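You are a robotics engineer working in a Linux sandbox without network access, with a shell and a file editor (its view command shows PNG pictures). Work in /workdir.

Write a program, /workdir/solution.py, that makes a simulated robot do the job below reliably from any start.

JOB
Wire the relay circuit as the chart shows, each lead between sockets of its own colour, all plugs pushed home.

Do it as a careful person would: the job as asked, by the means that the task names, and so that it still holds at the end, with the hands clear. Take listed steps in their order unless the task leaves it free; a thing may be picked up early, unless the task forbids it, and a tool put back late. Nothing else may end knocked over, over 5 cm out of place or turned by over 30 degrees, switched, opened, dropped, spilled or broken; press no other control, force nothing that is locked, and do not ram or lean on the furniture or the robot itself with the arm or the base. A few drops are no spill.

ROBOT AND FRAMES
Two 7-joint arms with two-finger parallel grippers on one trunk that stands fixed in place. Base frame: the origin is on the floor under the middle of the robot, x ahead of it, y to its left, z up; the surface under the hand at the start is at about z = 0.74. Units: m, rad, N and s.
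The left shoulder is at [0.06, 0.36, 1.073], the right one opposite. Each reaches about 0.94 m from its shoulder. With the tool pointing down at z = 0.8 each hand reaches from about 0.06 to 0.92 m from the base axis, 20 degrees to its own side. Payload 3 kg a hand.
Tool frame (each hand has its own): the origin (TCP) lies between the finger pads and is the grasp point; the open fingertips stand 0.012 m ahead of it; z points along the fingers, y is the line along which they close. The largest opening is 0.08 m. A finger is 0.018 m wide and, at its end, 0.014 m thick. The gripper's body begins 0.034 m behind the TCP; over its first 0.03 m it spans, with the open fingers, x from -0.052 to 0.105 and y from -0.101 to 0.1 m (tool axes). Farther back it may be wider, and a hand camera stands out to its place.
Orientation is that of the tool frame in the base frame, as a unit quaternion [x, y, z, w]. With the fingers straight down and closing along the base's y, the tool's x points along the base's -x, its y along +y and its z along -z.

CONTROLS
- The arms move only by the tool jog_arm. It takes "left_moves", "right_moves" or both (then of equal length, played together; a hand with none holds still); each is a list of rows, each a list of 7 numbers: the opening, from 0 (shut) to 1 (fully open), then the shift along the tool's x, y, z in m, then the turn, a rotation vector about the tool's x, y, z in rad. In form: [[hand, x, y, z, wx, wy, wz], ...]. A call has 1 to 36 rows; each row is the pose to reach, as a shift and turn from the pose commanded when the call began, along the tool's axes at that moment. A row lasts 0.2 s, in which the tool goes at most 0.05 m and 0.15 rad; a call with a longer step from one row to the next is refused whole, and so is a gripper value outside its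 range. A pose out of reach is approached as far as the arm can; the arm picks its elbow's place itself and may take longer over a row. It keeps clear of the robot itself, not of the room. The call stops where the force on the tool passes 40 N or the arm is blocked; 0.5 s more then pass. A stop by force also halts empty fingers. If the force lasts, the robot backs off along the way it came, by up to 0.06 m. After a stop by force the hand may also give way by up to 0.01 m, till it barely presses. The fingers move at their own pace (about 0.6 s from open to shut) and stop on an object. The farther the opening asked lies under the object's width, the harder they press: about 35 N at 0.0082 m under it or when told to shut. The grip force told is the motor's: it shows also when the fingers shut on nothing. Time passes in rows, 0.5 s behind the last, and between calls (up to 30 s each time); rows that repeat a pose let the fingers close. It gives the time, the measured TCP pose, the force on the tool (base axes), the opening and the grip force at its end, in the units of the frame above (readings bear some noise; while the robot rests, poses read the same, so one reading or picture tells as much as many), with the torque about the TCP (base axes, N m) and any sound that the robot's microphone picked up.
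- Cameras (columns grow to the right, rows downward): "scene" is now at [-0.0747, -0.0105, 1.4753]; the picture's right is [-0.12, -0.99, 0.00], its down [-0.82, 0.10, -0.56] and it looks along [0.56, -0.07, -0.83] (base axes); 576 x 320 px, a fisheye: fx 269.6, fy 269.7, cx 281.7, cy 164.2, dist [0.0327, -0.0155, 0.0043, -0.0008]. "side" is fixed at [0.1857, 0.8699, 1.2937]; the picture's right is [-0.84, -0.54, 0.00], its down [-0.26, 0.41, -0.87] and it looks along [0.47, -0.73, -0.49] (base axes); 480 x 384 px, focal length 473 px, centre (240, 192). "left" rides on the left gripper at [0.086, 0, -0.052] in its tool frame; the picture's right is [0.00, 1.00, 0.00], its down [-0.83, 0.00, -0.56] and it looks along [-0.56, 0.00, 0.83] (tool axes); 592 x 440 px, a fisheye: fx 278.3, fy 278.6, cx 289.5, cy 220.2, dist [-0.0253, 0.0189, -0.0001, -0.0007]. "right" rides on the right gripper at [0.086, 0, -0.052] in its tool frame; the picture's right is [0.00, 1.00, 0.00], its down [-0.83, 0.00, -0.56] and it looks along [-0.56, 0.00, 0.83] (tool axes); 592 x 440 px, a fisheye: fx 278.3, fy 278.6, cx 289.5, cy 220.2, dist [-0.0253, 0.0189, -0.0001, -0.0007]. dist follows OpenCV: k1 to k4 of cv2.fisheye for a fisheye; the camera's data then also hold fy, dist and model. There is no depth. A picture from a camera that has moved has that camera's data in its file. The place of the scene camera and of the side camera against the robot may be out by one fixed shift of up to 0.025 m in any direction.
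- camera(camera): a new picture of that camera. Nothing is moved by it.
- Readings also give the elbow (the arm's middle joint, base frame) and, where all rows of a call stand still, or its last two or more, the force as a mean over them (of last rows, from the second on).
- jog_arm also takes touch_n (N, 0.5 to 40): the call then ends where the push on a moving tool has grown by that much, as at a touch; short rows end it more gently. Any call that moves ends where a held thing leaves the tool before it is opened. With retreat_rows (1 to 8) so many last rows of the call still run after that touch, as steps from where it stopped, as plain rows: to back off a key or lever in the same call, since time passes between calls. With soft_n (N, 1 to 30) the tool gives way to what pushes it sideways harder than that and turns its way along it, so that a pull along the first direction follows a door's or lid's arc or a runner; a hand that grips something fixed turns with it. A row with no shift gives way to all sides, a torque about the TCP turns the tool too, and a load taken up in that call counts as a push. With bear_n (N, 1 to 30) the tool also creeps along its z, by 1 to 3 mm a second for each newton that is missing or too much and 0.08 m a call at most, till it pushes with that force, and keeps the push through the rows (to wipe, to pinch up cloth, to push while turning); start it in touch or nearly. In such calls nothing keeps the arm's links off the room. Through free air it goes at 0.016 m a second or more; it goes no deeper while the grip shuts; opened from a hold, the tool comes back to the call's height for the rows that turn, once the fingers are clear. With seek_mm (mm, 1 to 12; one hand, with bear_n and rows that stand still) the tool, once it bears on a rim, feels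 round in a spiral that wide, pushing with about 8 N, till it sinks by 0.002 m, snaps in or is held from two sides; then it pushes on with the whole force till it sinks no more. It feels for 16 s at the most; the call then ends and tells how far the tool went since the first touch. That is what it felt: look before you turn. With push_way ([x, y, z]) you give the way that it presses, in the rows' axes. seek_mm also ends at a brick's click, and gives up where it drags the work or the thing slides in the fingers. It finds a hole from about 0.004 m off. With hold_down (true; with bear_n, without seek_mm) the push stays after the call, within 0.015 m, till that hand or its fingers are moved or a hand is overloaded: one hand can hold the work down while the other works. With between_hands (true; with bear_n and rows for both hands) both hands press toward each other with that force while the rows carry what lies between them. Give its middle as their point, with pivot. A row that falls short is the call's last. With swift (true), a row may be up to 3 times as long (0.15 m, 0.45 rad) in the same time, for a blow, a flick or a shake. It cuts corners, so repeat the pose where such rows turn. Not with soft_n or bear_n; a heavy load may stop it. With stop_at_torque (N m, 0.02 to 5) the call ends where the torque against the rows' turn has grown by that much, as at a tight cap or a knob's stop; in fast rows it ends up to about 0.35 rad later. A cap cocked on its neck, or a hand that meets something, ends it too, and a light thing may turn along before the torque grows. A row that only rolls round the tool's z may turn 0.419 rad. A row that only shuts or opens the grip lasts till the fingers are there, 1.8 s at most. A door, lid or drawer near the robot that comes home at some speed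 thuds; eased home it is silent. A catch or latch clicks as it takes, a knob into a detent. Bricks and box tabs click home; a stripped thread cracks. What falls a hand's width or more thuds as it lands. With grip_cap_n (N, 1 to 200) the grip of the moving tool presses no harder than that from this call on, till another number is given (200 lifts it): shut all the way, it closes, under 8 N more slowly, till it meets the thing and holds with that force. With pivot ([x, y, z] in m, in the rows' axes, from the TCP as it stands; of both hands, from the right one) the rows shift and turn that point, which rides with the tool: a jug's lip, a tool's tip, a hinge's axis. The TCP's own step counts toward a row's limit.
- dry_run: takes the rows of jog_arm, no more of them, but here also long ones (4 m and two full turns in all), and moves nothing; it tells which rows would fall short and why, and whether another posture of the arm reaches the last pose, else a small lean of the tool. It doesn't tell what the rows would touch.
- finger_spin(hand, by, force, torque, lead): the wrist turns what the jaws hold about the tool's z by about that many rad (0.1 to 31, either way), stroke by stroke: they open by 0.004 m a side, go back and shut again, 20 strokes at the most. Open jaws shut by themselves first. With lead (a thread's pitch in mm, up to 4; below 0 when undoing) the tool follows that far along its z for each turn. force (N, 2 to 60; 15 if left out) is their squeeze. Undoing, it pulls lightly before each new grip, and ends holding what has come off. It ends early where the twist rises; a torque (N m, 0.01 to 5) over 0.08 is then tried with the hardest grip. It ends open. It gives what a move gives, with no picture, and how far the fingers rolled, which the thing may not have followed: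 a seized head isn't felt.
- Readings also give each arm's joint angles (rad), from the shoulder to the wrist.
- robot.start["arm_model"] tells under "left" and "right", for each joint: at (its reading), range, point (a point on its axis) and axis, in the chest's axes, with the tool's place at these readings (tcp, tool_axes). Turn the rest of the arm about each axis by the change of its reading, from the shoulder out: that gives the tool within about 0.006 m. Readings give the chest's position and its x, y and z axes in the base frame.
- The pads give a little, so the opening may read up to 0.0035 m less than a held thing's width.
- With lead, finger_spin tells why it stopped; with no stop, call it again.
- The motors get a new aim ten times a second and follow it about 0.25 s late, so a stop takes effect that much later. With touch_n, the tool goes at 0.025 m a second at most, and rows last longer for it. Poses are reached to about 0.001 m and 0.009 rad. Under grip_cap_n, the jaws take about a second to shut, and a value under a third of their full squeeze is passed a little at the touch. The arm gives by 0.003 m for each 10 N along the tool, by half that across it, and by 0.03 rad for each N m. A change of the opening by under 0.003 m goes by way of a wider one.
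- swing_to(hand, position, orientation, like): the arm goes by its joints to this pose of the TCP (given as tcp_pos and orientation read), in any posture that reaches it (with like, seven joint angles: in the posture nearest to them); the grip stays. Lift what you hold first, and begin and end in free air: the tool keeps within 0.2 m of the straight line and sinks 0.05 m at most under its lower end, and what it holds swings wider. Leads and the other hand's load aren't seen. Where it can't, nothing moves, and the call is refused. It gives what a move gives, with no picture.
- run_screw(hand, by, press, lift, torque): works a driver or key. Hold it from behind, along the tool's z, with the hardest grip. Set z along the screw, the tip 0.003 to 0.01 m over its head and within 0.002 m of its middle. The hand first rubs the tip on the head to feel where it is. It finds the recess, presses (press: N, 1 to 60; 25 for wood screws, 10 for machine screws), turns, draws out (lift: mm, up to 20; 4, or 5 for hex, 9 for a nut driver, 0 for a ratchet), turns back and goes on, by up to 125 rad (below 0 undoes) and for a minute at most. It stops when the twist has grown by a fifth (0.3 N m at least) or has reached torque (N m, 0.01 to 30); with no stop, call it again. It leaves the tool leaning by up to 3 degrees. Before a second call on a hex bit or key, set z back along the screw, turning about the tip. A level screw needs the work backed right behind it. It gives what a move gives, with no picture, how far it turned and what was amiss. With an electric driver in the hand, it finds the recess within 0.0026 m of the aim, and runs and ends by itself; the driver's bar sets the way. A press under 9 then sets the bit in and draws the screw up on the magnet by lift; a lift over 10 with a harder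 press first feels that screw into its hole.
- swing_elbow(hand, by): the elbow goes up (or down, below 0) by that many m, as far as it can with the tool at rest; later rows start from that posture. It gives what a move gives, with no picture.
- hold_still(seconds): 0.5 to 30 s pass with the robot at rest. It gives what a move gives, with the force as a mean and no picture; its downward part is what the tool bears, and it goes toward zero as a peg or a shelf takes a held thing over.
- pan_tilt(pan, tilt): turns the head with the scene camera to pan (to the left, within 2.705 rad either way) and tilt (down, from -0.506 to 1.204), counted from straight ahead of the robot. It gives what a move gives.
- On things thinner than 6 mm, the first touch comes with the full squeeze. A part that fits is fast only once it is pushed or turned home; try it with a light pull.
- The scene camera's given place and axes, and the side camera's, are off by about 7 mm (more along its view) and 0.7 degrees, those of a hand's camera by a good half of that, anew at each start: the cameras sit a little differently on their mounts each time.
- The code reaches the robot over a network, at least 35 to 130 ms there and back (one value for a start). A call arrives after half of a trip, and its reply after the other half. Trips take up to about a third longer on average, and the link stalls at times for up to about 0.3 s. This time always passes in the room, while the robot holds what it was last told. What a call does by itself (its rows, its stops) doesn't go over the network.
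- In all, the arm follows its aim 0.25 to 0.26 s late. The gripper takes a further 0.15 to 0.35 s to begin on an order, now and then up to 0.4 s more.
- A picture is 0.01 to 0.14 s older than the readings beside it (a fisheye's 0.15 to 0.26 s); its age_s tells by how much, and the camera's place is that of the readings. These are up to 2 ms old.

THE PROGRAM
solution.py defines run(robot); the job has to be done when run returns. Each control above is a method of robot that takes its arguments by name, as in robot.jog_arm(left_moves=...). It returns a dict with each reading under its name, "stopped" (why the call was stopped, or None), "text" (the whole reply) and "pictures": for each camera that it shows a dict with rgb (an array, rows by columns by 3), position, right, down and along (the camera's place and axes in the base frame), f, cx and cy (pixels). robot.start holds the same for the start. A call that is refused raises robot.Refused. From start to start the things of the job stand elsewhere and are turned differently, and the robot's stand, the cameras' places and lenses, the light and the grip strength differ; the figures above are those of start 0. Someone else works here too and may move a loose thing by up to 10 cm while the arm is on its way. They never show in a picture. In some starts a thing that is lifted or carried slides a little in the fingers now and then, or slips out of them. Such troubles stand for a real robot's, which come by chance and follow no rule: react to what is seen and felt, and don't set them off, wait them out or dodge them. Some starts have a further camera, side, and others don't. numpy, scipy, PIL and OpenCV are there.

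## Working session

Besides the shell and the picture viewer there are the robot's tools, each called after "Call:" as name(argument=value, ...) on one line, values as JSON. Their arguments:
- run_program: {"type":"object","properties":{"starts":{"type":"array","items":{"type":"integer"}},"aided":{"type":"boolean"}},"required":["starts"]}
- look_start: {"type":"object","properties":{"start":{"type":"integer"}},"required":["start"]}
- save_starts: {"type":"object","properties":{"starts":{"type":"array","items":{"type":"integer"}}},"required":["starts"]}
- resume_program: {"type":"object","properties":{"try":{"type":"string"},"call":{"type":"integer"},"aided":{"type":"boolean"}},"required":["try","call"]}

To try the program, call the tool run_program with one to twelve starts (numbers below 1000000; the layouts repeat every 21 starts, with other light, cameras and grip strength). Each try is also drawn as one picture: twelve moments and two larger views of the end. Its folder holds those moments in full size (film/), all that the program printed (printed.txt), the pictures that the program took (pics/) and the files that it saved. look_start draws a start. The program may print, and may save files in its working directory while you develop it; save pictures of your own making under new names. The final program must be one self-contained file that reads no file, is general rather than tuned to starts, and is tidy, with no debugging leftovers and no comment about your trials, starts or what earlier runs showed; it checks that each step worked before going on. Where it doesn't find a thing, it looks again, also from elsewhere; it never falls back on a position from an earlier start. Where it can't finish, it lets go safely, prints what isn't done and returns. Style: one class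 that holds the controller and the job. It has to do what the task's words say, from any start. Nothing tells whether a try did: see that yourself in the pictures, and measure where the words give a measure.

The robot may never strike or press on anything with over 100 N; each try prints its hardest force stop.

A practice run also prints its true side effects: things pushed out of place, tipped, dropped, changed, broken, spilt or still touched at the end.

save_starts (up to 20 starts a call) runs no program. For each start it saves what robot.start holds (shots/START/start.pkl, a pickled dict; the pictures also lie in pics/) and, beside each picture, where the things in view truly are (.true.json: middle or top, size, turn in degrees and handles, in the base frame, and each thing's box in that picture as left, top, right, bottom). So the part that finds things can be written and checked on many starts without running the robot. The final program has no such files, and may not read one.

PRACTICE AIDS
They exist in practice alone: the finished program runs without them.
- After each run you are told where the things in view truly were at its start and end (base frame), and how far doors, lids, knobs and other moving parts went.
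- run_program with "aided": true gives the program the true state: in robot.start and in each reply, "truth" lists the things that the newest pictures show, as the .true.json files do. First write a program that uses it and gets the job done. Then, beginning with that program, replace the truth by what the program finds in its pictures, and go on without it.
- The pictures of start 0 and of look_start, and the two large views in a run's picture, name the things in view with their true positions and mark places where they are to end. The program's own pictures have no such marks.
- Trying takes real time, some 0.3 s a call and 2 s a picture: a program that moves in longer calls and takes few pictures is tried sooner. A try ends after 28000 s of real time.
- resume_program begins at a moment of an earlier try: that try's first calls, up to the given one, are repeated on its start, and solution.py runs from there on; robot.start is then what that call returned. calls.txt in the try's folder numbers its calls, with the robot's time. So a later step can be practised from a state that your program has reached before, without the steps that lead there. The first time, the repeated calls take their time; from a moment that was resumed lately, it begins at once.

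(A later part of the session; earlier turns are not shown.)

```bash
cd /workdir && sed -n 1,420p src/c_job.py
```

```text
    # ---- Loose plugs ----

    def plugs_in(self, views, colours=(RED, YELLOW, BLUE)):
        """The plugs lying on the bench, each as its best view shows it."""
        found = []
        for view in views:
            def allowed(points):
                local = self.from_board(points)
                return ((box_distance(local, BENCH) < 0) & (box_distance(local, CHART) > 0)
                        & (np.linalg.norm(points - view["eye"], axis=1) < 0.56))

            for colour in colours:
                found += lying_plugs(view, colour, BENCH_Z + PLUG_RADIUS, allowed)
        plugs = []
        for plug in sorted(found, key=lambda p: 0.3 * np.linalg.norm(p.front - p.view["eye"]) - p.score):
            mark_pin(plug)
            if all(plug_distance(plug_middle(plug), other) > 0.009 for other in plugs):
                plugs.append(plug)
        return plugs

    def in_lane(self, plug):
        return box_distance(self.from_board(plug_middle(plug)), LANE) < 0

    def misses(self, plug):
        """The holds that were tried in vain on a plug lying here."""
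        return [hold for place, hold in self.missed if np.linalg.norm(place - plug.front) < 0.012]

    def strangers(self, plugs, colour):
        """The plugs of other colours in the lane, but for those that can't be had."""
        return [plug for plug in plugs if self.in_lane(plug) and plug.colour != colour and len(self.misses(plug)) < 3]

    def survey(self, colour):
        """The plugs on the bench; if none has this colour, both hands look from more places."""
        for hand in SIDE:
            self.withdraw(hand)
        views = []
        for spots in ([(-0.19, 0.24, 14), (0.0, 0.36, 23)], [(-0.24, 0.40, 5), (-0.05, 0.24, 10), (0.10, 0.42, 30)]):
            for x, y, pitch in spots:
                views += self.look_from({hand: aimed(self.on_bench(x, y * side), 0.38, self.yaw, np.radians(pitch))
                                         for hand, side in SIDE.items()})
            plugs = self.plugs_in(views)
            if any(plug.colour == colour for plug in plugs):
                return plugs
        raise Setback(f"no loose {COLOUR_NAMES[colour]} plug is to be seen")

    def lane_plugs(self, y, colour, count):
        """The lane's plugs of a colour, and its strangers; it looks twice for the expected count."""
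        hand = "left" if self.on_bench(-0.2, y)[1] > 0 else "right"
        self.withdraw(OTHER[hand])
        views = []
        for x, aside, pitch in ((-0.14, 0.0, 24), (-0.17, 0.08, 5)):
            pose = aimed(self.on_bench(x, y + aside * SIDE[hand]), 0.36, self.yaw, np.radians(pitch))
            self.swing(hand, pose)
            views += self.look_from({hand: pose})
            plugs = self.plugs_in(views)
            own = [plug for plug in plugs if plug.colour == colour and self.in_lane(plug)]
            if len(own) == count:
                break
        return own, self.strangers(plugs, colour)

    # ---- Picking up ----

    def clearance(self, pose, opening):
        """How far the hand at this pose stays from the board, its plugs, the chart and the wall."""
        fingers = [box_points(finger_box(side, opening), 0.012) for side in (1, -1)]
        points = self.from_board(pose[:3] + np.vstack([self.hand_points, *fingers]) @ tool_axes(pose).T)
        boxes = [MODULES, BASE_PLATE, CHART, WALL]
        boxes += [STANDING_PLUG * (2, 2, 1.6) + self.from_board(self.socket(name)) for name in self.plugged]
        return min(box_distance(points, box).min() for box in boxes)

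    def grasp_at(self, hand, plug, hold, skew, tilt, roll):
        """A grasp with the fingertips on the bench; its cost says how awkward it is."""
        yaw = self.within_range(hand, np.arctan2(-plug.pin[1], -plug.pin[0]) + skew)
        pose = resting(posed(plug.front - hold.back * plug.pin, yaw, tilt, roll), hold.opening)
        axes, misses = tool_axes(pose), self.misses(plug)
        wrist_reach = np.linalg.norm(self.from_shoulder(hand, pose[:3] - 0.2 * axes[:, 2]))
        cost = (6 * litter_at(plug.view, pose[:3] + fingertips(hold.opening) @ axes.T) - 20 * hold.opening
                + 2 * abs(skew) + 5 * abs(roll) + 0.8 * abs(tilt - EASY_TILT) + 0.3 * abs(yaw + 0.3 * SIDE[hand])
                + wrist_reach + 6 * max(0, 0.40 - wrist_reach) + 0.5 * (hold == PIN_HOLD)
                + 0.5 * len(misses) + 0.5 * misses.count(hold) - 2 * plug.score)
        return Grasp(hand, pose, hold, plug, cost)

    def grasps(self, hand, plug, slanted):
        """The ways to grip a plug: slanted for plugging it in, or else just to move it."""
        if slanted:
            return [self.grasp_at(hand, plug, hold, 0, -SLANT, 0) for hold in SLANTED_HOLDS]
        tilts = np.radians([-15, 0, -30, 20])
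        options = itertools.product(BODY_HOLDS, np.radians([0, -15, 15]), tilts, np.radians([0, 9, -9, 12, -12, 14, -14]))
        return [self.grasp_at(hand, plug, *option) for option in [*options, *((PIN_HOLD, 0, tilt, 0) for tilt in tilts[:2])]]

    def choose(self, plugs, slanted, hands, goal):
        """The best grasp that is clear of things and within reach, for a plug bound for goal, or None."""
        grasps = [grasp for plug in plugs for hand in hands for grasp in self.grasps(hand, plug, slanted)]
        tried = set()
        for grasp in sorted(grasps, key=lambda g: g.cost + np.linalg.norm(self.from_shoulder(g.hand, goal))):
            kind = (grasp.hand, *grasp.plug.front, *grasp.pose[3:5])
            if kind in tried or self.clearance(grasp.pose, grasp.hold.opening) < 0.0025:
                continue
            tried.add(kind)
            self.withdraw(OTHER[grasp.hand])
            hover = shifted(grasp.pose, HOVER * approach(grasp.pose))
            if self.reaches(grasp.hand, *self.transit(grasp.hand, hover), grasp.pose):
                return grasp
        return None

    def look_closely(self, grasp):
        """Hovers over a grasp and plans it anew from a close view, following a plug that has moved."""
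        hand = grasp.hand
        for _ in range(3):
            self.opening[hand] = 0.05
            self.go(hand, *self.transit(hand, shifted(grasp.pose, HOVER * approach(grasp.pose))), rest=2)
            view = self.look(hand)
            gap, plug = min(((np.linalg.norm(plug.front - grasp.plug.front), plug)
                             for plug in self.plugs_in([view], [grasp.plug.colour])),
                            key=lambda pair: pair[0], default=(np.inf, None))
            if gap > 0.12:
                break
            front, pin, _ = fit_plug([view], plug.colour, plug.front, plug.pin, UP,
                                     np.array([0.004, 0.004, 0.001, 0.2, 0.05]))
            plug = plug._replace(front=front, pin=unit(pin * (1, 1, 0)))
            grasp = self.choose([plug], grasp.hold in SLANTED_HOLDS, [hand], front)
            if grasp is None:
                break
            if gap < 0.02:
                return grasp
        raise Setback("a plug can't be gripped where it was seen")

    def pick(self, grasp):
        """Grips a lying plug and lifts it a little. Returns the hand."""
        hand = grasp.hand
        self.missed.append((grasp.plug.front, None))
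        grasp = self.look_closely(grasp)
        self.missed[-1] = (grasp.plug.front, grasp.hold)
        above = shifted(grasp.pose, 0.025 * approach(grasp.pose))
        self.opening[hand] = grasp.hold.opening
        self.go(hand, above, rest=1)
        self.settle(hand, above, 0.0015)
        steep = abs(grasp.pose[4:]).sum() > 0.3  # only a corner of the pads is then level with the plug
        if self.lower(hand, grasp.pose, 0.006 if steep else -0.0013) > 0.0045:
            self.go(hand, above)
            if grasp.hold not in SLANTED_HOLDS:
                self.shove(hand, grasp.plug)
            raise Setback("the fingers met something above the bench")
        self.grip(hand, 0)
        self.held[hand] = grasp._replace(pose=self.pose(hand))
        if not self.holds(hand):
            raise Setback("the fingers didn't close on the plug")
        self.missed.pop()
        self.go(hand, shifted(self.pose(hand), 0.06 * approach(grasp.pose)), step=0.02)
        return hand

    def shove(self, hand, plug):
        """Pushes a plug back by its pin, out from beside its neighbour."""
        flank = plug.front - np.linspace(0, PLUG_BODY, 9)[:, None] * plug.pin
        aside = min((np.cross(UP, plug.pin), np.cross(plug.pin, UP)),
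                    key=lambda way: litter_at(plug.view, flank + 0.016 * way))
        start, end = (self.grasp_at(hand, plug._replace(front=plug.front + 0.011 * aside), Hold(back, 0), 0, 0, 0).pose
                      for back in (-PIN - 0.016, 0.025))
        if min(self.clearance(start, 0), self.clearance(end, 0)) > 0.003:
            self.opening[hand] = 0
            self.go(hand, shifted(start, 0.025 * UP), rest=3)
            if self.lower(hand, start, -0.002) < 0.005:
                self.move({hand: [shifted(end, 0.002 * UP)]}, step=0.005, touch_n=4)
            self.go(hand, shifted(self.pose(hand), 0.05 * UP))

    def take(self, plugs, goal):
        """Picks up one of these plugs, to move its lead toward goal. Returns the hand."""
        grasp = self.choose(plugs, False, SIDE, goal)
        if grasp is None:
            self.missed += [(plug.front, None) for plug in plugs]
            raise Setback("no plug of the lead can be gripped")
        return self.pick(grasp)

    def in_hand(self, hand):
        """The held plug's front face and pin in the tool frame, as it lay when it was gripped."""
        grasp = self.held[hand]
        axes = tool_axes(grasp.pose)
        return (grasp.plug.front - grasp.pose[:3]) @ axes * (1, 0, 1), unit(grasp.plug.pin @ axes * (1, 0, 1))

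    # ---- Laying out ----

    def release(self, hand):
        self.held[hand] = None
        self.grip(hand, NARROW_OPENING)

    def set_down(self, hand, x, y, yaw, *path):
        """Carries the held plug along a path and lays it on the bench with its pin toward the robot."""
        tilt = min(self.held[hand].pose[4], EASY_TILT)
        pose = resting(posed(self.on_bench(x, y), self.yaw + yaw, tilt), 2 * PLUG_RADIUS)
        self.go(hand, *path, shifted(pose, 0.025 * UP), step=0.03)
        self.lower(hand, pose, -0.002)
        self.release(hand)
        self.go(hand, shifted(self.pose(hand), 0.05 * UP))

    def lay_out(self, hand, x, tail_y, head_y):
        """Lifts the held lead till it hangs and lays it down as a U that opens toward the robot."""
        grasp, here = self.held[hand], self.pose(hand)
        x += grasp.hold.back - 0.015

        def over(ahead, share, height):
            pose = self.aloft(hand, self.on_bench(x + ahead, tail_y + share * (head_y - tail_y), height), self.yaw)
            droop = np.sin(np.clip(grasp.pose[4] - pose[4], -0.5, 1.0))
            return shifted(pose, 0.045 * droop * UP)

        place = self.from_board(here[:3])
        top = self.aloft(hand, self.on_bench(min(place[0], -0.1), place[1], LEAD_DROP + 0.06), here[3])
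        self.go(hand, shifted(here, 0.12 * UP), top)
        self.go(hand, over(-0.105, 0, LEAD_DROP + 0.04), gentle=True, rest=2)
        self.robot.camera(camera="scene")
        self.go(hand, over(-0.105, 0, LEAD_DROP - 0.015), step=0.02, rest=2)
        splay = 0.25 * np.sign(tail_y - head_y)
        self.set_down(hand, x, head_y, splay, over(-0.045, 0, 0.35), over(0.025, 0.85, 0.16))

    def draw_out(self, hand, name):
        """Lays the held plug down as far in front of a socket as a lead plugged in there reaches."""
        x, y = SOCKETS[name][:2]
        self.set_down(hand, x - 0.255, y, 0, *(self.aloft(hand, self.on_bench(x + ahead, y, height), self.yaw)
                                               for ahead, height in ((-0.12, 0.33), (-0.22, 0.20))))

    def park(self, plugs, others):
        """Moves the lead of one of these plugs toward the bench's left front corner, away from the wall."""
        places = [self.from_board(plug.front)[:2] for plug in others if not self.in_lane(plug)]
        y = max((0.28, 0.32, 0.36), key=lambda y: min(
            (np.linalg.norm(place - (-0.17, y + 0.05)) for place in places), default=0))
        if self.take(plugs, self.on_bench(-0.27, y)) == "left":
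            self.lay_out("left", -0.27, y + 0.10, y)
        else:
            self.lay_out("right", -0.26, 0.14, 0.04)

    @staticmethod
    def staging(name):
        """Where across the lane the two plugs of a lead for this socket are laid."""
        y = SOCKETS[name][1]
        return np.clip(y + 0.02 * np.sign(y), -0.145, 0.145), y - 0.14 * np.sign(y)

    def stage(self, name):
        """Clears the lane and lays a lead of a socket's colour out in it."""
        colour = SOCKETS[name][2]
        for _ in range(6):
            plugs = self.survey(colour)
            own = [plug for plug in plugs if plug.colour == colour]
            crowd = [plug for plug in own if self.in_lane(plug)]
            in_way = self.strangers(plugs, colour) or (crowd if len(crowd) > 2 else [])
            if not in_way:
                hand = self.take(crowd or own, self.on_bench(-0.26, SOCKETS[name][1]))
                return self.lay_out(hand, -0.26, *self.staging(name))
            self.park(in_way, plugs)
        raise Setback("the bench in front of the board isn't clear")

    def take_head(self, name):
        """Picks up a plug of the lead that is laid out, ready to go into a socket. Returns the hand."""
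        tail_y, head_y = self.staging(name)
        plugs, strangers = self.lane_plugs((tail_y + head_y) / 2, SOCKETS[name][2], 2)
        if len(plugs) != 2 or strangers:
            raise Setback("the lead doesn't lie alone in front of the board")
        for plug in sorted(plugs, key=lambda plug: abs(self.from_board(plug.front)[1] - head_y)):
            grasp = self.choose([plug], True, SIDE, self.socket(name))
            if grasp:
                return self.pick(grasp)
        raise Setback("the lead doesn't lie as it should")

    def take_tail(self, anchor, name):
        """Picks up the free plug of the lead in anchor, ready to go into a socket. Returns the hand."""
        for attempt in range(3):
            plugs, _ = self.lane_plugs(SOCKETS[anchor][1], SOCKETS[anchor][2], 1)
            if len(plugs) != 1 or len(self.misses(plugs[0])) > 2 or self.popped:
                break
            grasp = self.choose(plugs, True, SIDE, self.socket(name))
            if grasp and len(self.misses(plugs[0])) < 2:
                return self.pick(grasp)
            grasp = attempt < 2 and self.choose(plugs, False, SIDE, self.socket(anchor))
            if not grasp:
                break
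            self.draw_out(self.pick(grasp), anchor)
        self.unplug(anchor)
        raise Setback("the lead's free plug couldn't be had")

    # ---- Plugging in ----

    def station(self, name):
        """The pose in front of a socket where the held plug points down and is measured."""
        return posed(self.on_bench(-0.11, SOCKETS[name][1], 0.18), self.yaw, SLANT)

    def measure_grip(self, hand, colour, attempt):
        """The held plug's front face and pin in the tool frame, as both cameras show them."""
        helper, fits = OTHER[hand], []
        for angle in np.roll([115, 100, 127], -attempt):
            pose = aimed(self.pose(hand)[:3], 0.30, self.yaw + SIDE[hand] * np.radians(angle), np.radians(76))
            if self.reaches(helper, pose):
                views = self.look_from({helper: pose}) + [self.look(hand)]
                if not self.holds(hand):
                    raise Setback(f"a plug slipped out of the {hand} hand")
                fits.append(self.fit_held(hand, colour, views, *self.in_hand(hand)))
                print("FIT", fits[-1][0], np.degrees(np.arctan2(fits[-1][1][0], fits[-1][1][2])), fits[-1][2])
                if fits[-1][2] >= 22:
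                    break
        self.withdraw(helper)
        front, pin, fitted = max(fits, key=lambda fit: fit[2], default=(None, None, 0))
        if fitted < 14:
            raise Setback("the held plug can't be made out")
        return front, pin

    def fit_held(self, hand, colour, views, front, pin):
        """The held plug's pose in the tool frame, and how many outline points fit in the first view."""
        position, axes = self.measured(hand)
        middle, aside = front - PLUG_BODY / 2 * pin, np.cross([0, 1, 0], pin)
        grid = np.array(list(itertools.product(np.arange(-12, 13, 2.0), np.arange(-8, 9, 2.0), np.arange(-24, 25, 6.0))))
        pins = unit(pin + np.tan(np.radians(grid[:, 2:])) * aside)
        fronts = middle + 0.001 * grid[:, :2] @ [pin, aside] + PLUG_BODY / 2 * pins
        scores = sum(plug_match(view, colour, position + fronts @ axes.T, pins @ axes.T) for view in views)
        best = np.argmax(scores - 0.001 * np.linalg.norm(grid * (1, 1, 0.3), axis=1))
        front, pin, fitted = fit_plug(views, colour, position + axes @ fronts[best], axes @ pins[best], axes[:, 1],
                                      np.array([0.004, 0.004, 0.001, 0.15, 0.03]))
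        return (front - position) @ axes * (1, 0, 1), unit(pin @ axes * (1, 0, 1)), fitted[0]

    def seated_pose(self, name, front, pin):
        """The pose in which the hand holds its plug upright and home in a socket."""
        lean = np.arctan2(pin[0], pin[2])
        pose = posed(self.socket(name) - PIN * UP, self.yaw, np.clip(lean, *np.radians([30, 52])))
        pose = shifted(pose, -tool_axes(pose) @ (front + PIN * pin))
        lowest = pose[2] + (fingertips(0) @ tool_axes(pose)[2]).min()
        if abs(lean - pose[4]) > np.radians(4) or front @ pin > 0.031 or lowest < self.socket(name)[2] + 0.001:
            raise Setback("the plug sits badly in the fingers")
        return pose

    def way_in(self, hand, seated, loop_behind):
        """A path to just above a socket; a detour over the back row leaves the lead's slack there."""
        above, y = shifted(seated, 0.065 * UP), self.from_board(seated[:3])[1]
        for far in (0.11, 0.08, 0.05) if loop_behind else ():
            path = [posed(self.on_bench(x, y, height), *seated[3:5])
                    for x, height in ((-0.04, 0.31), (far, 0.31), (far, 0.18))]
            path.append(shifted(seated, 0.10 * UP))
            if self.reaches(hand, *(shifted(pose, 0.015 * heading(self.yaw)) for pose in path)):
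                return path
        return [above]

    def sweep(self, hand, seated):
        """Clears a socket of cables by circling the pin just above it."""
        low = shifted(seated, (PIN + 0.0015) * UP)
        turns = np.linspace(0, 3 * np.pi, 19)
        self.move({hand: [shifted(low, 0.009 * min(1, angle / np.pi) * heading(angle)) for angle in turns]},
                  step=0.005, touch_n=4)
        self.go(hand, shifted(self.pose(hand), 0.015 * UP))

    def push_home(self, hand, seated):
        """Feels for the hole and pushes the plug in. Tells if it snapped home."""
        start = shifted(seated, (PIN + 0.003) * UP)
        self.go(hand, start, step=0.01)
        self.settle(hand, start, 0.0006)
        self.move({hand: [self.pose(hand)]}, rest=2, bear_n=16, seek_mm=4,
                  push_way=(-UP @ self.measured(hand)[1]).tolist())
        print("DEPTH", (self.pose(hand) - seated)[:3], self.readings.get("heard"))
        return self.heard("snap") and self.pose(hand)[2] - seated[2] < 0.004

    def plug_in(self, hand, name, loop_behind):
        """Turns the held plug pin down, pushes it home in a socket and lets go."""
        here = self.pose(hand)
        path = [posed(np.r_[here[:2], BENCH_Z + 0.12], here[3], -SLANT / 2)]
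        for attempt in range(3):
            self.go(hand, *path, self.station(name), step=0.03)
            seated = self.seated_pose(name, *self.measure_grip(hand, SOCKETS[name][2], attempt))
            self.go(hand, *self.way_in(hand, seated, loop_behind), shifted(seated, (PIN + 0.02) * UP), step=0.03)
            if self.popped:
                raise Setback("the lead's other plug was pulled loose")
            if attempt:
                self.sweep(hand, seated)
            if self.push_home(hand, seated):
                break
            self.go(hand, shifted(self.pose(hand), 0.03 * UP), step=0.005)
            self.popped = False
            path = [shifted(seated, 0.08 * UP)]
        else:
            raise Setback(f"the plug didn't go home in {name}")
        self.plugged[name] = Seat(self.pose(hand), self.readings[f"{hand}_joint angles"], self.held[hand])
        self.release(hand)
        back = -0.05 * tool_axes(seated)[:, 2]
        self.go(hand, shifted(self.pose(hand), back), shifted(self.pose(hand), 2 * back + 0.11 * UP), step=0.025)

    def unplug(self, name):
        """Draws a plug out of its socket and lays its lead out again."""
        pose, joints, grasp = self.plugged[name]
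        hand, back = grasp.hand, -0.05 * tool_axes(pose)[:, 2]
        self.withdraw(OTHER[hand])
        self.swing(hand, shifted(pose, 2 * back + 0.11 * UP), joints)
        self.opening[hand] = PICK_OPENING
        self.go(hand, shifted(pose, back))
        self.go(hand, pose, step=0.01)
        self.settle(hand, pose, 0.001)
        self.grip(hand, 0)
        self.held[hand] = grasp
        del self.plugged[name]
        self.go(hand, shifted(self.pose(hand), (PIN + 0.01) * UP), step=0.003)
        self.lay_out(hand, -0.26, *self.staging(name))

    # ---- The job ----

    def connect(self, ends):
        """Joins two sockets with a lead of their colour."""
        if not any(name in self.plugged for name in ends):
            self.stage(ends[0])
            self.popped = False
            self.plug_in(self.take_head(ends[0]), ends[0], False)
        anchor, other = ends if ends[0] in self.plugged else ends[::-1]
        self.plug_in(self.take_tail(anchor, other), other, SOCKETS[anchor][0] > 0)

    def inspect(self):
        """Looks at the board and forgets each plug that no view shows standing in its socket."""
        unseen = list(self.plugged)
        hand = "left" if self.board[1] > 0 else "right"
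        self.withdraw(OTHER[hand])
        for y, yaw, pitch in ((0.0, 0, 50), (0.09, -20, 40), (-0.09, 20, 40), (0.0, -30 * SIDE[hand], 60)):
            self.swing(hand, aimed(self.on_bench(0, y, BOARD_TOP), 0.3, self.yaw + np.radians(yaw), np.radians(pitch)))
            view, = self.look_from({hand: self.pose(hand)})
            view["screens"] = []
            unseen = [name for name in unseen if coloured(
                view, SOCKETS[name][2], self.socket(name) + np.linspace(0.01, 0.03, 11)[:, None] * UP).mean() < 0.7]
            if not unseen:
                return
        for name in unseen:
```

```bash
cd /workdir && sed -n 421,900p src/c_job.py; cat src/dev.py e8.py mk.sh
```

```text
            del self.plugged[name]
        raise Setback(f"no plug stands in {', '.join(unseen)}")

    def recover(self, name):
        """Empties the hands, laying a held plug down in front of a socket, and raises them."""
        for hand in SIDE:
            if self.held[hand] and self.holds(hand):
                with suppress(Setback):
                    if self.pose(hand)[2] < BENCH_Z + 0.15:
                        self.go(hand, shifted(self.pose(hand), 0.06 * UP), step=0.01)
                    self.withdraw(OTHER[hand])
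                    self.draw_out(hand, name)
            if self.opening[hand] == 0:
                self.release(hand)
        for hand in SIDE:
            with suppress(Setback):
                self.withdraw(hand)

    def missing(self):
        return [ends for ends in WIRING if not all(name in self.plugged for name in ends)]

    def wire(self):
        """Makes the chart's connections one after another and ends with the hands clear."""
        self.find_board()
        setbacks = Counter()
        while self.missing() and setbacks[self.missing()[0]] < PATIENCE:
            ends = self.missing()[0]
            try:
                self.connect(ends)
                self.inspect()
                print("CONNECTED", ends)
            except (Setback, self.robot.Refused) as setback:
                print(f"{ends[0]} to {ends[1]}: {setback}")
                setbacks[ends] += 1
                self.recover(max(ends, key=lambda name: name in self.plugged))
        for hand in SIDE:
            self.withdraw(hand)


import pickle, time, sys, traceback
np.set_printoptions(precision=4, suppress=True, linewidth=170)
class Spy:
    def __init__(s, robot):
        s.r=robot; s.start=robot.start; s.Refused=robot.Refused; s.shots=[]; s.tag=''; s.t0=time.time(); s.n=0; s.last=robot.start
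    def __getattr__(s, name):
        f=getattr(s.r,name)
        def call(**kw):
            t=time.time(); rep=f(**kw)
            if name!='dry_run': s.n+=1
            if name not in('dry_run','camera'): s.last=rep
            if name=='dry_run' and 'short' in rep['text']: print('   dry:',rep['text'][:150])
            if name=='camera':
                c=kw['camera']; d=dict(rep['pictures'][c]); d['cam']=c; d['tag']=sys._getframe(2).f_code.co_name+'/'+sys._getframe(4).f_code.co_name; d['truth']=rep.get('truth')
                d['rep']={k:v for k,v in s.last.items() if k not in('pictures','truth','text')}; d['n']=s.n
                w=getattr(s,'w',None)
                if w is not None: d['state']=dict(board=w.board,yaw=w.yaw,mount=dict(w.mount),plugged={k:None for k in w.plugged},held={h:(w.in_hand(h) if w.held[h] else None) for h in SIDE},opening=dict(w.opening))
                s.shots.append(d); print('   [%d] shot %d %s %s'%(s.n,len(s.shots)-1,c,d['tag']))
            elif name!='dry_run':
                hs=[h for h in SIDE if h+'_moves' in kw or kw.get('hand')==h]
                who=[f.name for f in traceback.extract_stack()[:-1] if f.name not in('move','go')][-1]
                print('   [%d] %s t=%.1f real %.0f/%.0f'%(s.n,who,rep['time'],time.time()-t,time.time()-s.t0),*['%s%d %s F%s op%.1f elb%s'%(h[0].upper(),len(kw.get(h+'_moves',[])),rep[h+'_tcp_pos'],rep.get(h+'_mean force',rep[h+'_wrist_force']),rep[h+'_opening']*1000,np.round(rep[h+'_elbow'][1],2))+' q'+str(np.round(rep[h+'_joint angles'],1)[[0,1,2,4,5]].tolist()) for h in hs],(rep['stopped'] or '')[:110],rep.get('heard',''),
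                      *[k+':'+str(v) for k,v in rep.items() if not k.startswith(('left_','right_','chest','head','stopped','left joints','right joints')) and k not in('text','time','truth','pictures','heard')])
            return rep
        return call
    def save(s): pickle.dump(s.shots,open('shots.pkl','wb'))
def run(robot):
    import builtins
    log=open('log.txt','w'); real=builtins.print
    def both(*a,**k):
        real(*a,**k,file=log); log.flush()
        if a and not str(a[0]).startswith(('   ','FIT','DEPTH','CONN')): real(*[str(x)[:700] for x in a])
    globals()['print']=both
    robot=Spy(robot); w=RelayWirer(robot); robot.w=w
    try:
        w.wire()
    except Exception:
        print(traceback.format_exc()[-600:])
    print('plugged',len(w.plugged),'real %.0f'%(time.time()-robot.t0))
    robot.save()
cat src/a_head.py src/b_motion.py $(ls src/c_*.py 2>/dev/null) src/dev.py $1 > solution.py; python3 -m py_compile solution.py; date
```

```bash
cd /workdir && sh mk.sh e8.py && cat lg.sh sb.sh el.py sv.py
```

```text
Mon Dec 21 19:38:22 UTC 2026
# lg.sh dir [grep pattern]
sed 's/stopped in row/SR/; s/; the commanded pose[^ ]* .* t / /; s/the commanded pose.*//; s/the force on the tool changed by as much as was asked/touch/; s/(the readings are.*//; s/ stops so far.*//; s/hardest press of base, trunk or arm so far/HP/; s/ real [0-9]*\/[0-9]*//; s/ (\(left\|right\) hand)//' $1/log.txt | cut -c1-${3:-200} | grep -E "${2:-.}"
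# sb.sh dir before : context before each setback
sh lg.sh $1 . ${3:-175} | grep -v "shot " | grep -B${2:-6} -E "^[A-Z][A-Z]+ .* to .*:|Traceback" | sed 's/^   //'
import re,sys,glob,collections
for f in sys.argv[1:]:
    out=[]
    for l in open(f+'/log.txt'):
        m=re.match(r'\s+\[(\d+)\] (\w+) ',l)
        for r in re.finditer(r'R\d+ \[([^\]]*)\] F\[[^\]]*\] op\S+ elb(\S+) q(\[[^\]]*\])',l):
            if float(r[2])<-0.415: out.append(f'{m[1]} {m[2]} {[round(float(x),2) for x in r[1].split(",")]} {r[2]} {r[3]}')
    print(f,len(out)); print('\n'.join('   '+o for o in out[:9]))
import sys,pickle,re
from mont import *
# sv.py cols scale dir:selector ...   selector = python list of indices or regex on tag
cols=int(sys.argv[1]); sc=float(sys.argv[2]); ims=[];lab=[]
for a in sys.argv[3:]:
    d,sel=a.split(':'); S=pickle.load(open('runs/'+d+'/shots.pkl','rb'))
    idx=eval(sel) if sel[0] in '[r' and not sel.startswith('re') else [i for i,s in enumerate(S) if re.search(sel,s['tag'])]
    for i in idx:
        s=S[i]; im=np.ascontiguousarray(s['rgb'][:,:,::-1])
        if s['cam'] in('left','right'): im=cv2.rotate(im,cv2.ROTATE_180)
        ims.append(cv2.resize(im,None,fx=sc,fy=sc,interpolation=cv2.INTER_AREA if sc<1 else cv2.INTER_CUBIC)); lab.append(f"s{d.split('start')[1]} {i} {s['cam'][0]} {s['tag'][:18]}")
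mont(ims,cols,'v/a.png',lab)
```

Call:
run_program(starts=[0,1,2,3,6,7,10,14], aided=true)

```text
start 0: the program ran to its end; ended at 896 s after 546 calls; force stops 0; side effects: none; picture: runs/011_start0/film.png
truly, at the start (base frame, m): red lead middle [0.697, 0.469, 0.743]; red plug middle [0.586, 0.516, 0.746], turned 81.0 degrees; red plug middle [0.571, 0.481, 0.746], turned 75.0 degrees; yellow lead middle [0.809, 0.432, 0.744]; yellow plug middle [0.693, 0.46, 0.747], turned 89.0 degrees; yellow plug middle [0.68, 0.427, 0.746], turned 85.0 degrees; blue lead middle [0.709, 0.326, 0.743]; blue plug middle [0.588, 0.354, 0.746], turned 86.0 degrees; blue plug middle [0.585, 0.316, 0.746], turned 86.0 degrees; red lead middle [0.609, -0.23, 0.743]; red plug middle [0.506, -0.161, 0.746], turned 65.0 degrees; red plug middle [0.49, -0.196, 0.746], turned 65.0 degrees; yellow lead middle [0.626, -0.326, 0.743]; yellow plug middle [0.52, -0.261, 0.746], turned 67.0 degrees; yellow plug middle [0.505, -0.296, 0.746], turned 67.0 degrees; blue lead middle [0.837, -0.405, 0.743]
truly, at the end (base frame, m): red lead middle [0.742, 0.058, 0.833]; red plug middle [0.671, 0.096, 0.812], turned 105.0 degrees; red plug middle [0.671, 0.002, 0.812], turned 93.0 degrees; yellow lead middle [0.617, 0.088, 0.824]; yellow plug middle [0.671, 0.044, 0.812], turned 81.0 degrees; yellow plug middle [0.621, 0.211, 0.812], turned 96.0 degrees; blue lead middle [0.626, 0.038, 0.843]; blue plug middle [0.621, 0.044, 0.812], turned 98.0 degrees; blue plug middle [0.621, 0.138, 0.812], turned 133.0 degrees; red lead middle [0.74, 0.186, 0.83]; red plug middle [0.671, 0.211, 0.812], turned 64.0 degrees; red plug middle [0.671, 0.138, 0.812], turned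 103.0 degrees; yellow lead middle [0.705, 0.011, 0.854]; yellow plug middle [0.621, 0.002, 0.812], turned 93.0 degrees; yellow plug middle [0.671, -0.071, 0.812], turned 92.0 degrees; blue lead middle [0.631, 0.024, 0.826]
plugged 12 real 1559

start 1: the program ran to its end; ended at 157 s after 127 calls; force stops 0; side effects: none; picture: runs/011_start1/film.png
truly, at the start (base frame, m): red lead middle [0.58, 0.329, 0.743]; red plug middle [0.456, 0.32, 0.746], turned 103.0 degrees; red plug middle [0.465, 0.283, 0.746], turned 103.0 degrees; yellow lead middle [0.817, 0.404, 0.743]; yellow plug middle [0.694, 0.419, 0.746], turned 92.0 degrees; yellow plug middle [0.695, 0.381, 0.746], turned 92.0 degrees; blue lead middle [0.655, 0.233, 0.743]; blue plug middle [0.542, 0.27, 0.746], turned 69.0 degrees; blue plug middle [0.529, 0.234, 0.746], turned 69.0 degrees; red lead middle [0.65, -0.26, 0.743]; red plug middle [0.55, -0.186, 0.746], turned 62.0 degrees; red plug middle [0.532, -0.219, 0.746], turned 62.0 degrees; yellow lead middle [0.79, -0.349, 0.743]; yellow plug middle [0.683, -0.286, 0.747], turned 68.0 degrees; yellow plug middle [0.669, -0.321, 0.746], turned 68.0 degrees; blue lead middle [0.728, -0.485, 0.743]
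truly, at the end (base frame, m): red lead middle [0.58, 0.329, 0.743]; red plug middle [0.456, 0.32, 0.746], turned 103.0 degrees; red plug middle [0.465, 0.283, 0.746], turned 103.0 degrees; yellow lead middle [0.817, 0.404, 0.743]; yellow plug middle [0.694, 0.419, 0.746], turned 92.0 degrees; yellow plug middle [0.695, 0.381, 0.746], turned 92.0 degrees; blue lead middle [0.476, 0.455, 0.743]; blue plug middle [0.347, 0.475, 0.747], turned 80.0 degrees; blue plug middle [0.372, 0.378, 0.746], turned 101.0 degrees; red lead middle [0.65, -0.26, 0.743]; red plug middle [0.55, -0.186, 0.746], turned 62.0 degrees; red plug middle [0.532, -0.219, 0.746], turned 62.0 degrees; yellow lead middle [0.79, -0.349, 0.743]; yellow plug middle [0.683, -0.286, 0.747], turned 68.0 degrees; yellow plug middle [0.669, -0.321, 0.746], turned 68.0 degrees; blue lead middle [0.728, -0.485, 0.743]
RELAY 11 to SUPPLY 24V b: no plug of the lead can be gripped
RELAY 11 to SUPPLY 24V b: no plug of the lead can be gripped
RELAY 11 to SUPPLY 24V b: a plug can't be gripped where it was seen
RELAY 11 to SUPPLY 24V b: no plug of the lead can be gripped
RELAY 11 to SUPPLY 24V b: no plug of the lead can be gripped
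RELAY 11 to SUPPLY 24V b: no plug of the lead can be gripped
RELAY 11 to SUPPLY 24V b: no plug of the lead can be gripped
RELAY 11 to SUPPLY 24V b: no plug of the lead can be gripped
RELAY 11 to SUPPLY 24V b: no plug of the lead can be gripped
RELAY 11 to SUPPLY 24V b: no plug of the lead can be gripped
plugged 0 real 281

start 2: the program ran to its end; ended at 2305 s after 1284 calls; force stops 0; side effects: none; picture: runs/011_start2/film.png
truly, at the start (base frame, m): red lead middle [0.725, 0.545, 0.743]; red plug middle [0.614, 0.49, 0.746], turned 125.0 degrees; red plug middle [0.636, 0.459, 0.746], turned 125.0 degrees; yellow lead middle [0.627, 0.244, 0.743]; yellow plug middle [0.518, 0.261, 0.746], turned 67.0 degrees; yellow plug middle [0.503, 0.226, 0.746], turned 67.0 degrees; blue lead middle [0.557, 0.208, 0.745]; blue plug middle [0.457, 0.151, 0.746], turned 113.0 degrees; blue plug middle [0.472, 0.116, 0.746], turned 113.0 degrees; red lead middle [0.7, -0.244, 0.743]; red plug middle [0.581, -0.208, 0.746], turned 82.0 degrees; red plug middle [0.577, -0.246, 0.746], turned 82.0 degrees; yellow lead middle [0.802, -0.325, 0.743]; yellow plug middle [0.681, -0.312, 0.747], turned -101.0 degrees; yellow plug middle [0.685, -0.344, 0.749], turned -72.0 degrees; blue lead middle [0.684, -0.351, 0.743]
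truly, at the end (base frame, m): red lead middle [0.732, -0.011, 0.83]; red plug middle [0.671, -0.048, 0.812], turned 88.0 degrees; red plug middle [0.671, 0.046, 0.812], turned 125.0 degrees; yellow lead middle [0.61, 0.048, 0.826]; yellow plug middle [0.671, -0.006, 0.813], turned 117.0 degrees; yellow plug middle [0.621, 0.161, 0.812], turned -77.0 degrees; blue lead middle [0.356, -0.07, 0.764]; blue plug middle [0.357, -0.008, 0.746], turned -86.0 degrees; blue plug middle [0.385, -0.085, 0.747], turned 70.0 degrees; red lead middle [0.742, 0.133, 0.841]; red plug middle [0.671, 0.161, 0.812], turned 65.0 degrees; red plug middle [0.671, 0.088, 0.812], turned 91.0 degrees; yellow lead middle [0.709, -0.048, 0.853]; yellow plug middle [0.671, -0.121, 0.812], turned -80.0 degrees; yellow plug middle [0.621, -0.048, 0.812], turned -83.0 degrees; blue lead middle [0.618, 0.011, 0.833]
VALVE Y- to SUPPLY 0V b: the right hand didn't get through: stopped in row 8 (right hand): the arm was blocked; the commanded pose is now the measured one
VALVE Y- to SUPPLY 0V b: a plug can't be gripped where it was seen
RELAY A2 to SUPPLY 0V a: the plug didn't go home in RELAY A2
RELAY A2 to SUPPLY 0V a: the plug didn't go home in RELAY A2
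RELAY A2 to SUPPLY 0V a: a plug can't be gripped where it was seen
RELAY A2 to SUPPLY 0V a: the plug didn't go home in RELAY A2
RELAY A2 to SUPPLY 0V a: the plug sits badly in the fingers
RELAY A2 to SUPPLY 0V a: the plug didn't go home in RELAY A2
RELAY A2 to SUPPLY 0V a: the lead's free plug couldn't be had
RELAY A2 to SUPPLY 0V a: the plug didn't go home in RELAY A2
RELAY A2 to SUPPLY 0V a: the plug didn't go home in RELAY A2
RELAY A2 to SUPPLY 0V a: the plug didn't go home in RELAY A2
plugged 10 real 4788

start 3: the program ran to its end; ended at 940 s after 551 calls; force stops 0; side effects: none; picture: runs/011_start3/film.png
truly, at the start (base frame, m): red lead middle [0.688, 0.408, 0.743]; red plug middle [0.575, 0.458, 0.746], turned 75.0 degrees; red plug middle [0.565, 0.421, 0.746], turned 75.0 degrees; yellow lead middle [0.641, 0.26, 0.743]; yellow plug middle [0.532, 0.311, 0.746], turned 73.0 degrees; yellow plug middle [0.516, 0.277, 0.746], turned 74.0 degrees; blue lead middle [0.607, 0.203, 0.746]; blue plug middle [0.547, 0.181, 0.746], turned 55.0 degrees; blue plug middle [0.525, 0.15, 0.746], turned 55.0 degrees; red lead middle [0.607, -0.159, 0.743]; red plug middle [0.541, -0.09, 0.746], turned 117.0 degrees; red plug middle [0.558, -0.124, 0.746], turned 117.0 degrees; yellow lead middle [0.752, -0.244, 0.743]; yellow plug middle [0.628, -0.249, 0.746], turned 101.0 degrees; yellow plug middle [0.636, -0.286, 0.746], turned 101.0 degrees; blue lead middle [0.795, -0.427, 0.743]
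truly, at the end (base frame, m): red lead middle [0.785, 0.128, 0.82]; red plug middle [0.721, 0.161, 0.812], turned 68.0 degrees; red plug middle [0.721, 0.088, 0.812], turned 97.0 degrees; yellow lead middle [0.757, 0.086, 0.838]; yellow plug middle [0.671, 0.161, 0.812], turned -54.0 degrees; yellow plug middle [0.721, -0.006, 0.812], turned 87.0 degrees; blue lead middle [0.682, -0.007, 0.836]; blue plug middle [0.671, 0.046, 0.812], turned 92.0 degrees; blue plug middle [0.671, -0.121, 0.812], turned 106.0 degrees; red lead middle [0.671, -0.027, 0.824]; red plug middle [0.721, -0.048, 0.812], turned 75.0 degrees; red plug middle [0.721, 0.046, 0.812], turned 80.0 degrees; yellow lead middle [0.759, -0.054, 0.834]; yellow plug middle [0.671, -0.048, 0.812], turned 80.0 degrees; yellow plug middle [0.721, -0.121, 0.812], turned 96.0 degrees; blue lead middle [0.702, 0.087, 0.85]
SUPPLY 24V a to SENSOR IN: a plug can't be gripped where it was seen
plugged 12 real 1552

start 6: the program ran to its end; ended at 2148 s after 1191 calls; force stops 0; side effects: none; picture: runs/011_start6/film.png
truly, at the start (base frame, m): red lead middle [0.812, 0.314, 0.743]; red plug middle [0.701, 0.369, 0.746], turned 72.0 degrees; red plug middle [0.69, 0.333, 0.746], turned 72.0 degrees; yellow lead middle [0.619, 0.284, 0.743]; yellow plug middle [0.497, 0.259, 0.746], turned 112.0 degrees; yellow plug middle [0.511, 0.224, 0.746], turned 112.0 degrees; blue lead middle [0.584, 0.153, 0.743]; blue plug middle [0.526, 0.114, 0.746], turned 59.0 degrees; blue plug middle [0.507, 0.081, 0.746], turned 59.0 degrees; red lead middle [0.783, -0.332, 0.743]; red plug middle [0.68, -0.309, 0.746], turned 80.0 degrees; red plug middle [0.674, -0.346, 0.746], turned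 80.0 degrees; yellow lead middle [0.664, -0.388, 0.743]; yellow plug middle [0.548, -0.346, 0.746], turned 79.0 degrees; yellow plug middle [0.54, -0.383, 0.746], turned 79.0 degrees; blue lead middle [0.791, -0.488, 0.743]
truly, at the end (base frame, m): red lead middle [0.731, -0.116, 0.832]; red plug middle [0.671, -0.148, 0.812], turned 85.0 degrees; red plug middle [0.671, -0.054, 0.812], turned 91.0 degrees; yellow lead middle [0.69, -0.173, 0.838]; yellow plug middle [0.671, -0.221, 0.812], turned 91.0 degrees; yellow plug middle [0.621, -0.148, 0.812], turned -43.0 degrees; blue lead middle [0.453, 0.008, 0.753]; blue plug middle [0.376, 0.028, 0.747], turned -101.0 degrees; blue plug middle [0.441, -0.068, 0.747], turned 54.0 degrees; red lead middle [0.652, 0.053, 0.835]; red plug middle [0.671, -0.012, 0.812], turned -60.0 degrees; red plug middle [0.671, 0.061, 0.812], turned 111.0 degrees; yellow lead middle [0.705, -0.022, 0.834]; yellow plug middle [0.621, 0.061, 0.812], turned 12.0 degrees; yellow plug middle [0.671, -0.106, 0.812], turned 81.0 degrees; blue lead middle [0.606, -0.17, 0.819]
SUPPLY 24V a to SENSOR IN: the fingers didn't close on the plug
SUPPLY 24V a to SENSOR IN: the plug sits badly in the fingers
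RELAY A2 to SUPPLY 0V a: the plug didn't go home in SUPPLY 0V a
RELAY A2 to SUPPLY 0V a: the lead's free plug couldn't be had
RELAY A2 to SUPPLY 0V a: the lead's free plug couldn't be had
RELAY A2 to SUPPLY 0V a: the fingers met something above the bench
RELAY A2 to SUPPLY 0V a: the lead's free plug couldn't be had
RELAY A2 to SUPPLY 0V a: a plug slipped out of the left hand
RELAY A2 to SUPPLY 0V a: the lead's free plug couldn't be had
RELAY A2 to SUPPLY 0V a: the lead's free plug couldn't be had
RELAY A2 to SUPPLY 0V a: the plug didn't go home in RELAY A2
RELAY A2 to SUPPLY 0V a: the lead's free plug couldn't be had
plugged 10 real 4012

start 7: the program ran to its end; ended at 994 s after 600 calls; force stops 0; side effects: none; picture: runs/011_start7/film.png
truly, at the start (base frame, m): red lead middle [0.612, 0.326, 0.743]; red plug middle [0.52, 0.41, 0.746], turned 56.0 degrees; red plug middle [0.499, 0.378, 0.746], turned 56.0 degrees; yellow lead middle [0.844, 0.252, 0.743]; yellow plug middle [0.72, 0.256, 0.746], turned 97.0 degrees; yellow plug middle [0.725, 0.218, 0.746], turned 97.0 degrees; blue lead middle [0.591, 0.189, 0.749]; blue plug middle [0.48, 0.139, 0.746], turned 124.0 degrees; blue plug middle [0.501, 0.108, 0.746], turned 124.0 degrees; red lead middle [0.57, -0.237, 0.756]; red plug middle [0.454, -0.177, 0.747], turned 68.0 degrees; red plug middle [0.458, -0.224, 0.747], turned 64.0 degrees; yellow lead middle [0.593, -0.261, 0.753]; yellow plug middle [0.471, -0.286, 0.746], turned 108.0 degrees; yellow plug middle [0.498, -0.341, 0.746], turned 132.0 degrees; blue lead middle [0.767, -0.509, 0.743]
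truly, at the end (base frame, m): red lead middle [0.74, 0.086, 0.831]; red plug middle [0.671, 0.111, 0.812], turned 70.0 degrees; red plug middle [0.671, 0.038, 0.812], turned 96.0 degrees; yellow lead middle [0.682, -0.123, 0.842]; yellow plug middle [0.671, -0.171, 0.812], turned 91.0 degrees; yellow plug middle [0.621, -0.098, 0.812], turned -45.0 degrees; blue lead middle [0.621, -0.044, 0.842]; blue plug middle [0.621, 0.038, 0.812], turned -62.0 degrees; blue plug middle [0.621, -0.056, 0.812], turned 100.0 degrees; red lead middle [0.741, -0.046, 0.831]; red plug middle [0.671, -0.004, 0.812], turned 85.0 degrees; red plug middle [0.671, -0.098, 0.812], turned 89.0 degrees; yellow lead middle [0.706, 0.046, 0.849]; yellow plug middle [0.671, -0.056, 0.812], turned 98.0 degrees; yellow plug middle [0.621, 0.111, 0.812], turned -105.0 degrees; blue lead middle [0.643, -0.093, 0.843]
RELAY 11 to SUPPLY 24V b: the lead doesn't lie alone in front of the board
RELAY A1 to SENSOR OUT: the fingers met something above the bench
plugged 12 real 1589

start 10: the program ran to its end; ended at 995 s after 577 calls; force stops 0; side effects: none; picture: runs/011_start10/film.png
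truly, at the start (base frame, m): red lead middle [0.805, 0.397, 0.743]; red plug middle [0.695, 0.339, 0.746], turned 127.0 degrees; red plug middle [0.718, 0.309, 0.746], turned 127.0 degrees; yellow lead middle [0.635, 0.193, 0.743]; yellow plug middle [0.518, 0.236, 0.746], turned 79.0 degrees; yellow plug middle [0.511, 0.198, 0.746], turned 79.0 degrees; blue lead middle [0.74, 0.159, 0.743]; blue plug middle [0.631, 0.197, 0.746], turned 63.0 degrees; blue plug middle [0.614, 0.163, 0.746], turned 63.0 degrees; red lead middle [0.544, -0.14, 0.756]; red plug middle [0.45, -0.203, 0.746], turned 117.0 degrees; red plug middle [0.468, -0.236, 0.746], turned 118.0 degrees; yellow lead middle [0.766, -0.418, 0.743]; yellow plug middle [0.644, -0.393, 0.746], turned 87.0 degrees; yellow plug middle [0.642, -0.431, 0.746], turned 87.0 degrees; blue lead middle [0.686, -0.325, 0.743]
truly, at the end (base frame, m): red lead middle [0.665, -0.038, 0.838]; red plug middle [0.671, -0.012, 0.812], turned 96.0 degrees; red plug middle [0.671, 0.061, 0.812], turned 56.0 degrees; yellow lead middle [0.711, -0.012, 0.845]; yellow plug middle [0.621, 0.061, 0.812], turned 78.0 degrees; yellow plug middle [0.671, -0.106, 0.812], turned 87.0 degrees; blue lead middle [0.652, -0.023, 0.85]; blue plug middle [0.621, -0.106, 0.812], turned 96.0 degrees; blue plug middle [0.621, -0.012, 0.812], turned -121.0 degrees; red lead middle [0.726, -0.132, 0.84]; red plug middle [0.671, -0.148, 0.812], turned 124.0 degrees; red plug middle [0.671, -0.054, 0.812], turned 123.0 degrees; yellow lead middle [0.648, -0.246, 0.832]; yellow plug middle [0.671, -0.221, 0.813], turned 81.0 degrees; yellow plug middle [0.621, -0.148, 0.812], turned 131.0 degrees; blue lead middle [0.606, -0.172, 0.821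]
SUPPLY 24V a to SENSOR IN: the plug sits badly in the fingers
plugged 12 real 1627

start 14: the program ran to its end; ended at 1071 s after 655 calls; force stops 0; side effects: none; picture: runs/011_start14/film.png
truly, at the start (base frame, m): red lead middle [0.761, 0.514, 0.743]; red plug middle [0.646, 0.469, 0.746], turned 120.0 degrees; red plug middle [0.665, 0.436, 0.746], turned 120.0 degrees; yellow lead middle [0.713, 0.265, 0.743]; yellow plug middle [0.59, 0.277, 0.746], turned 93.0 degrees; yellow plug middle [0.592, 0.239, 0.746], turned 93.0 degrees; blue lead middle [0.789, 0.244, 0.75]; blue plug middle [0.686, 0.301, 0.746], turned 58.0 degrees; blue plug middle [0.666, 0.269, 0.747], turned 58.0 degrees; red lead middle [0.662, -0.176, 0.743]; red plug middle [0.57, -0.092, 0.746], turned 81.0 degrees; red plug middle [0.564, -0.129, 0.746], turned 81.0 degrees; yellow lead middle [0.818, -0.315, 0.743]; yellow plug middle [0.698, -0.285, 0.746], turned 85.0 degrees; yellow plug middle [0.694, -0.323, 0.746], turned 85.0 degrees; blue lead middle [0.671, -0.393, 0.743]
truly, at the end (base frame, m): red lead middle [0.808, 0.074, 0.839]; red plug middle [0.771, 0.088, 0.812], turned 79.0 degrees; red plug middle [0.771, 0.161, 0.812], turned 114.0 degrees; yellow lead middle [0.788, 0.068, 0.85]; yellow plug middle [0.771, -0.006, 0.812], turned 84.0 degrees; yellow plug middle [0.721, 0.161, 0.812], turned -38.0 degrees; blue lead middle [0.743, 0.097, 0.869]; blue plug middle [0.721, 0.088, 0.812], turned 71.0 degrees; blue plug middle [0.721, -0.006, 0.812], turned 123.0 degrees; red lead middle [0.712, -0.013, 0.824]; red plug middle [0.771, 0.046, 0.812], turned 80.0 degrees; red plug middle [0.771, -0.048, 0.812], turned -31.0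 degrees; yellow lead middle [0.808, -0.052, 0.835]; yellow plug middle [0.721, -0.048, 0.812], turned 102.0 degrees; yellow plug middle [0.771, -0.121, 0.812], turned 89.0 degrees; blue lead middle [0.708, -0.03, 0.828]
RELAY 11 to SUPPLY 24V b: the plug sits badly in the fingers
plugged 12 real 1945
```

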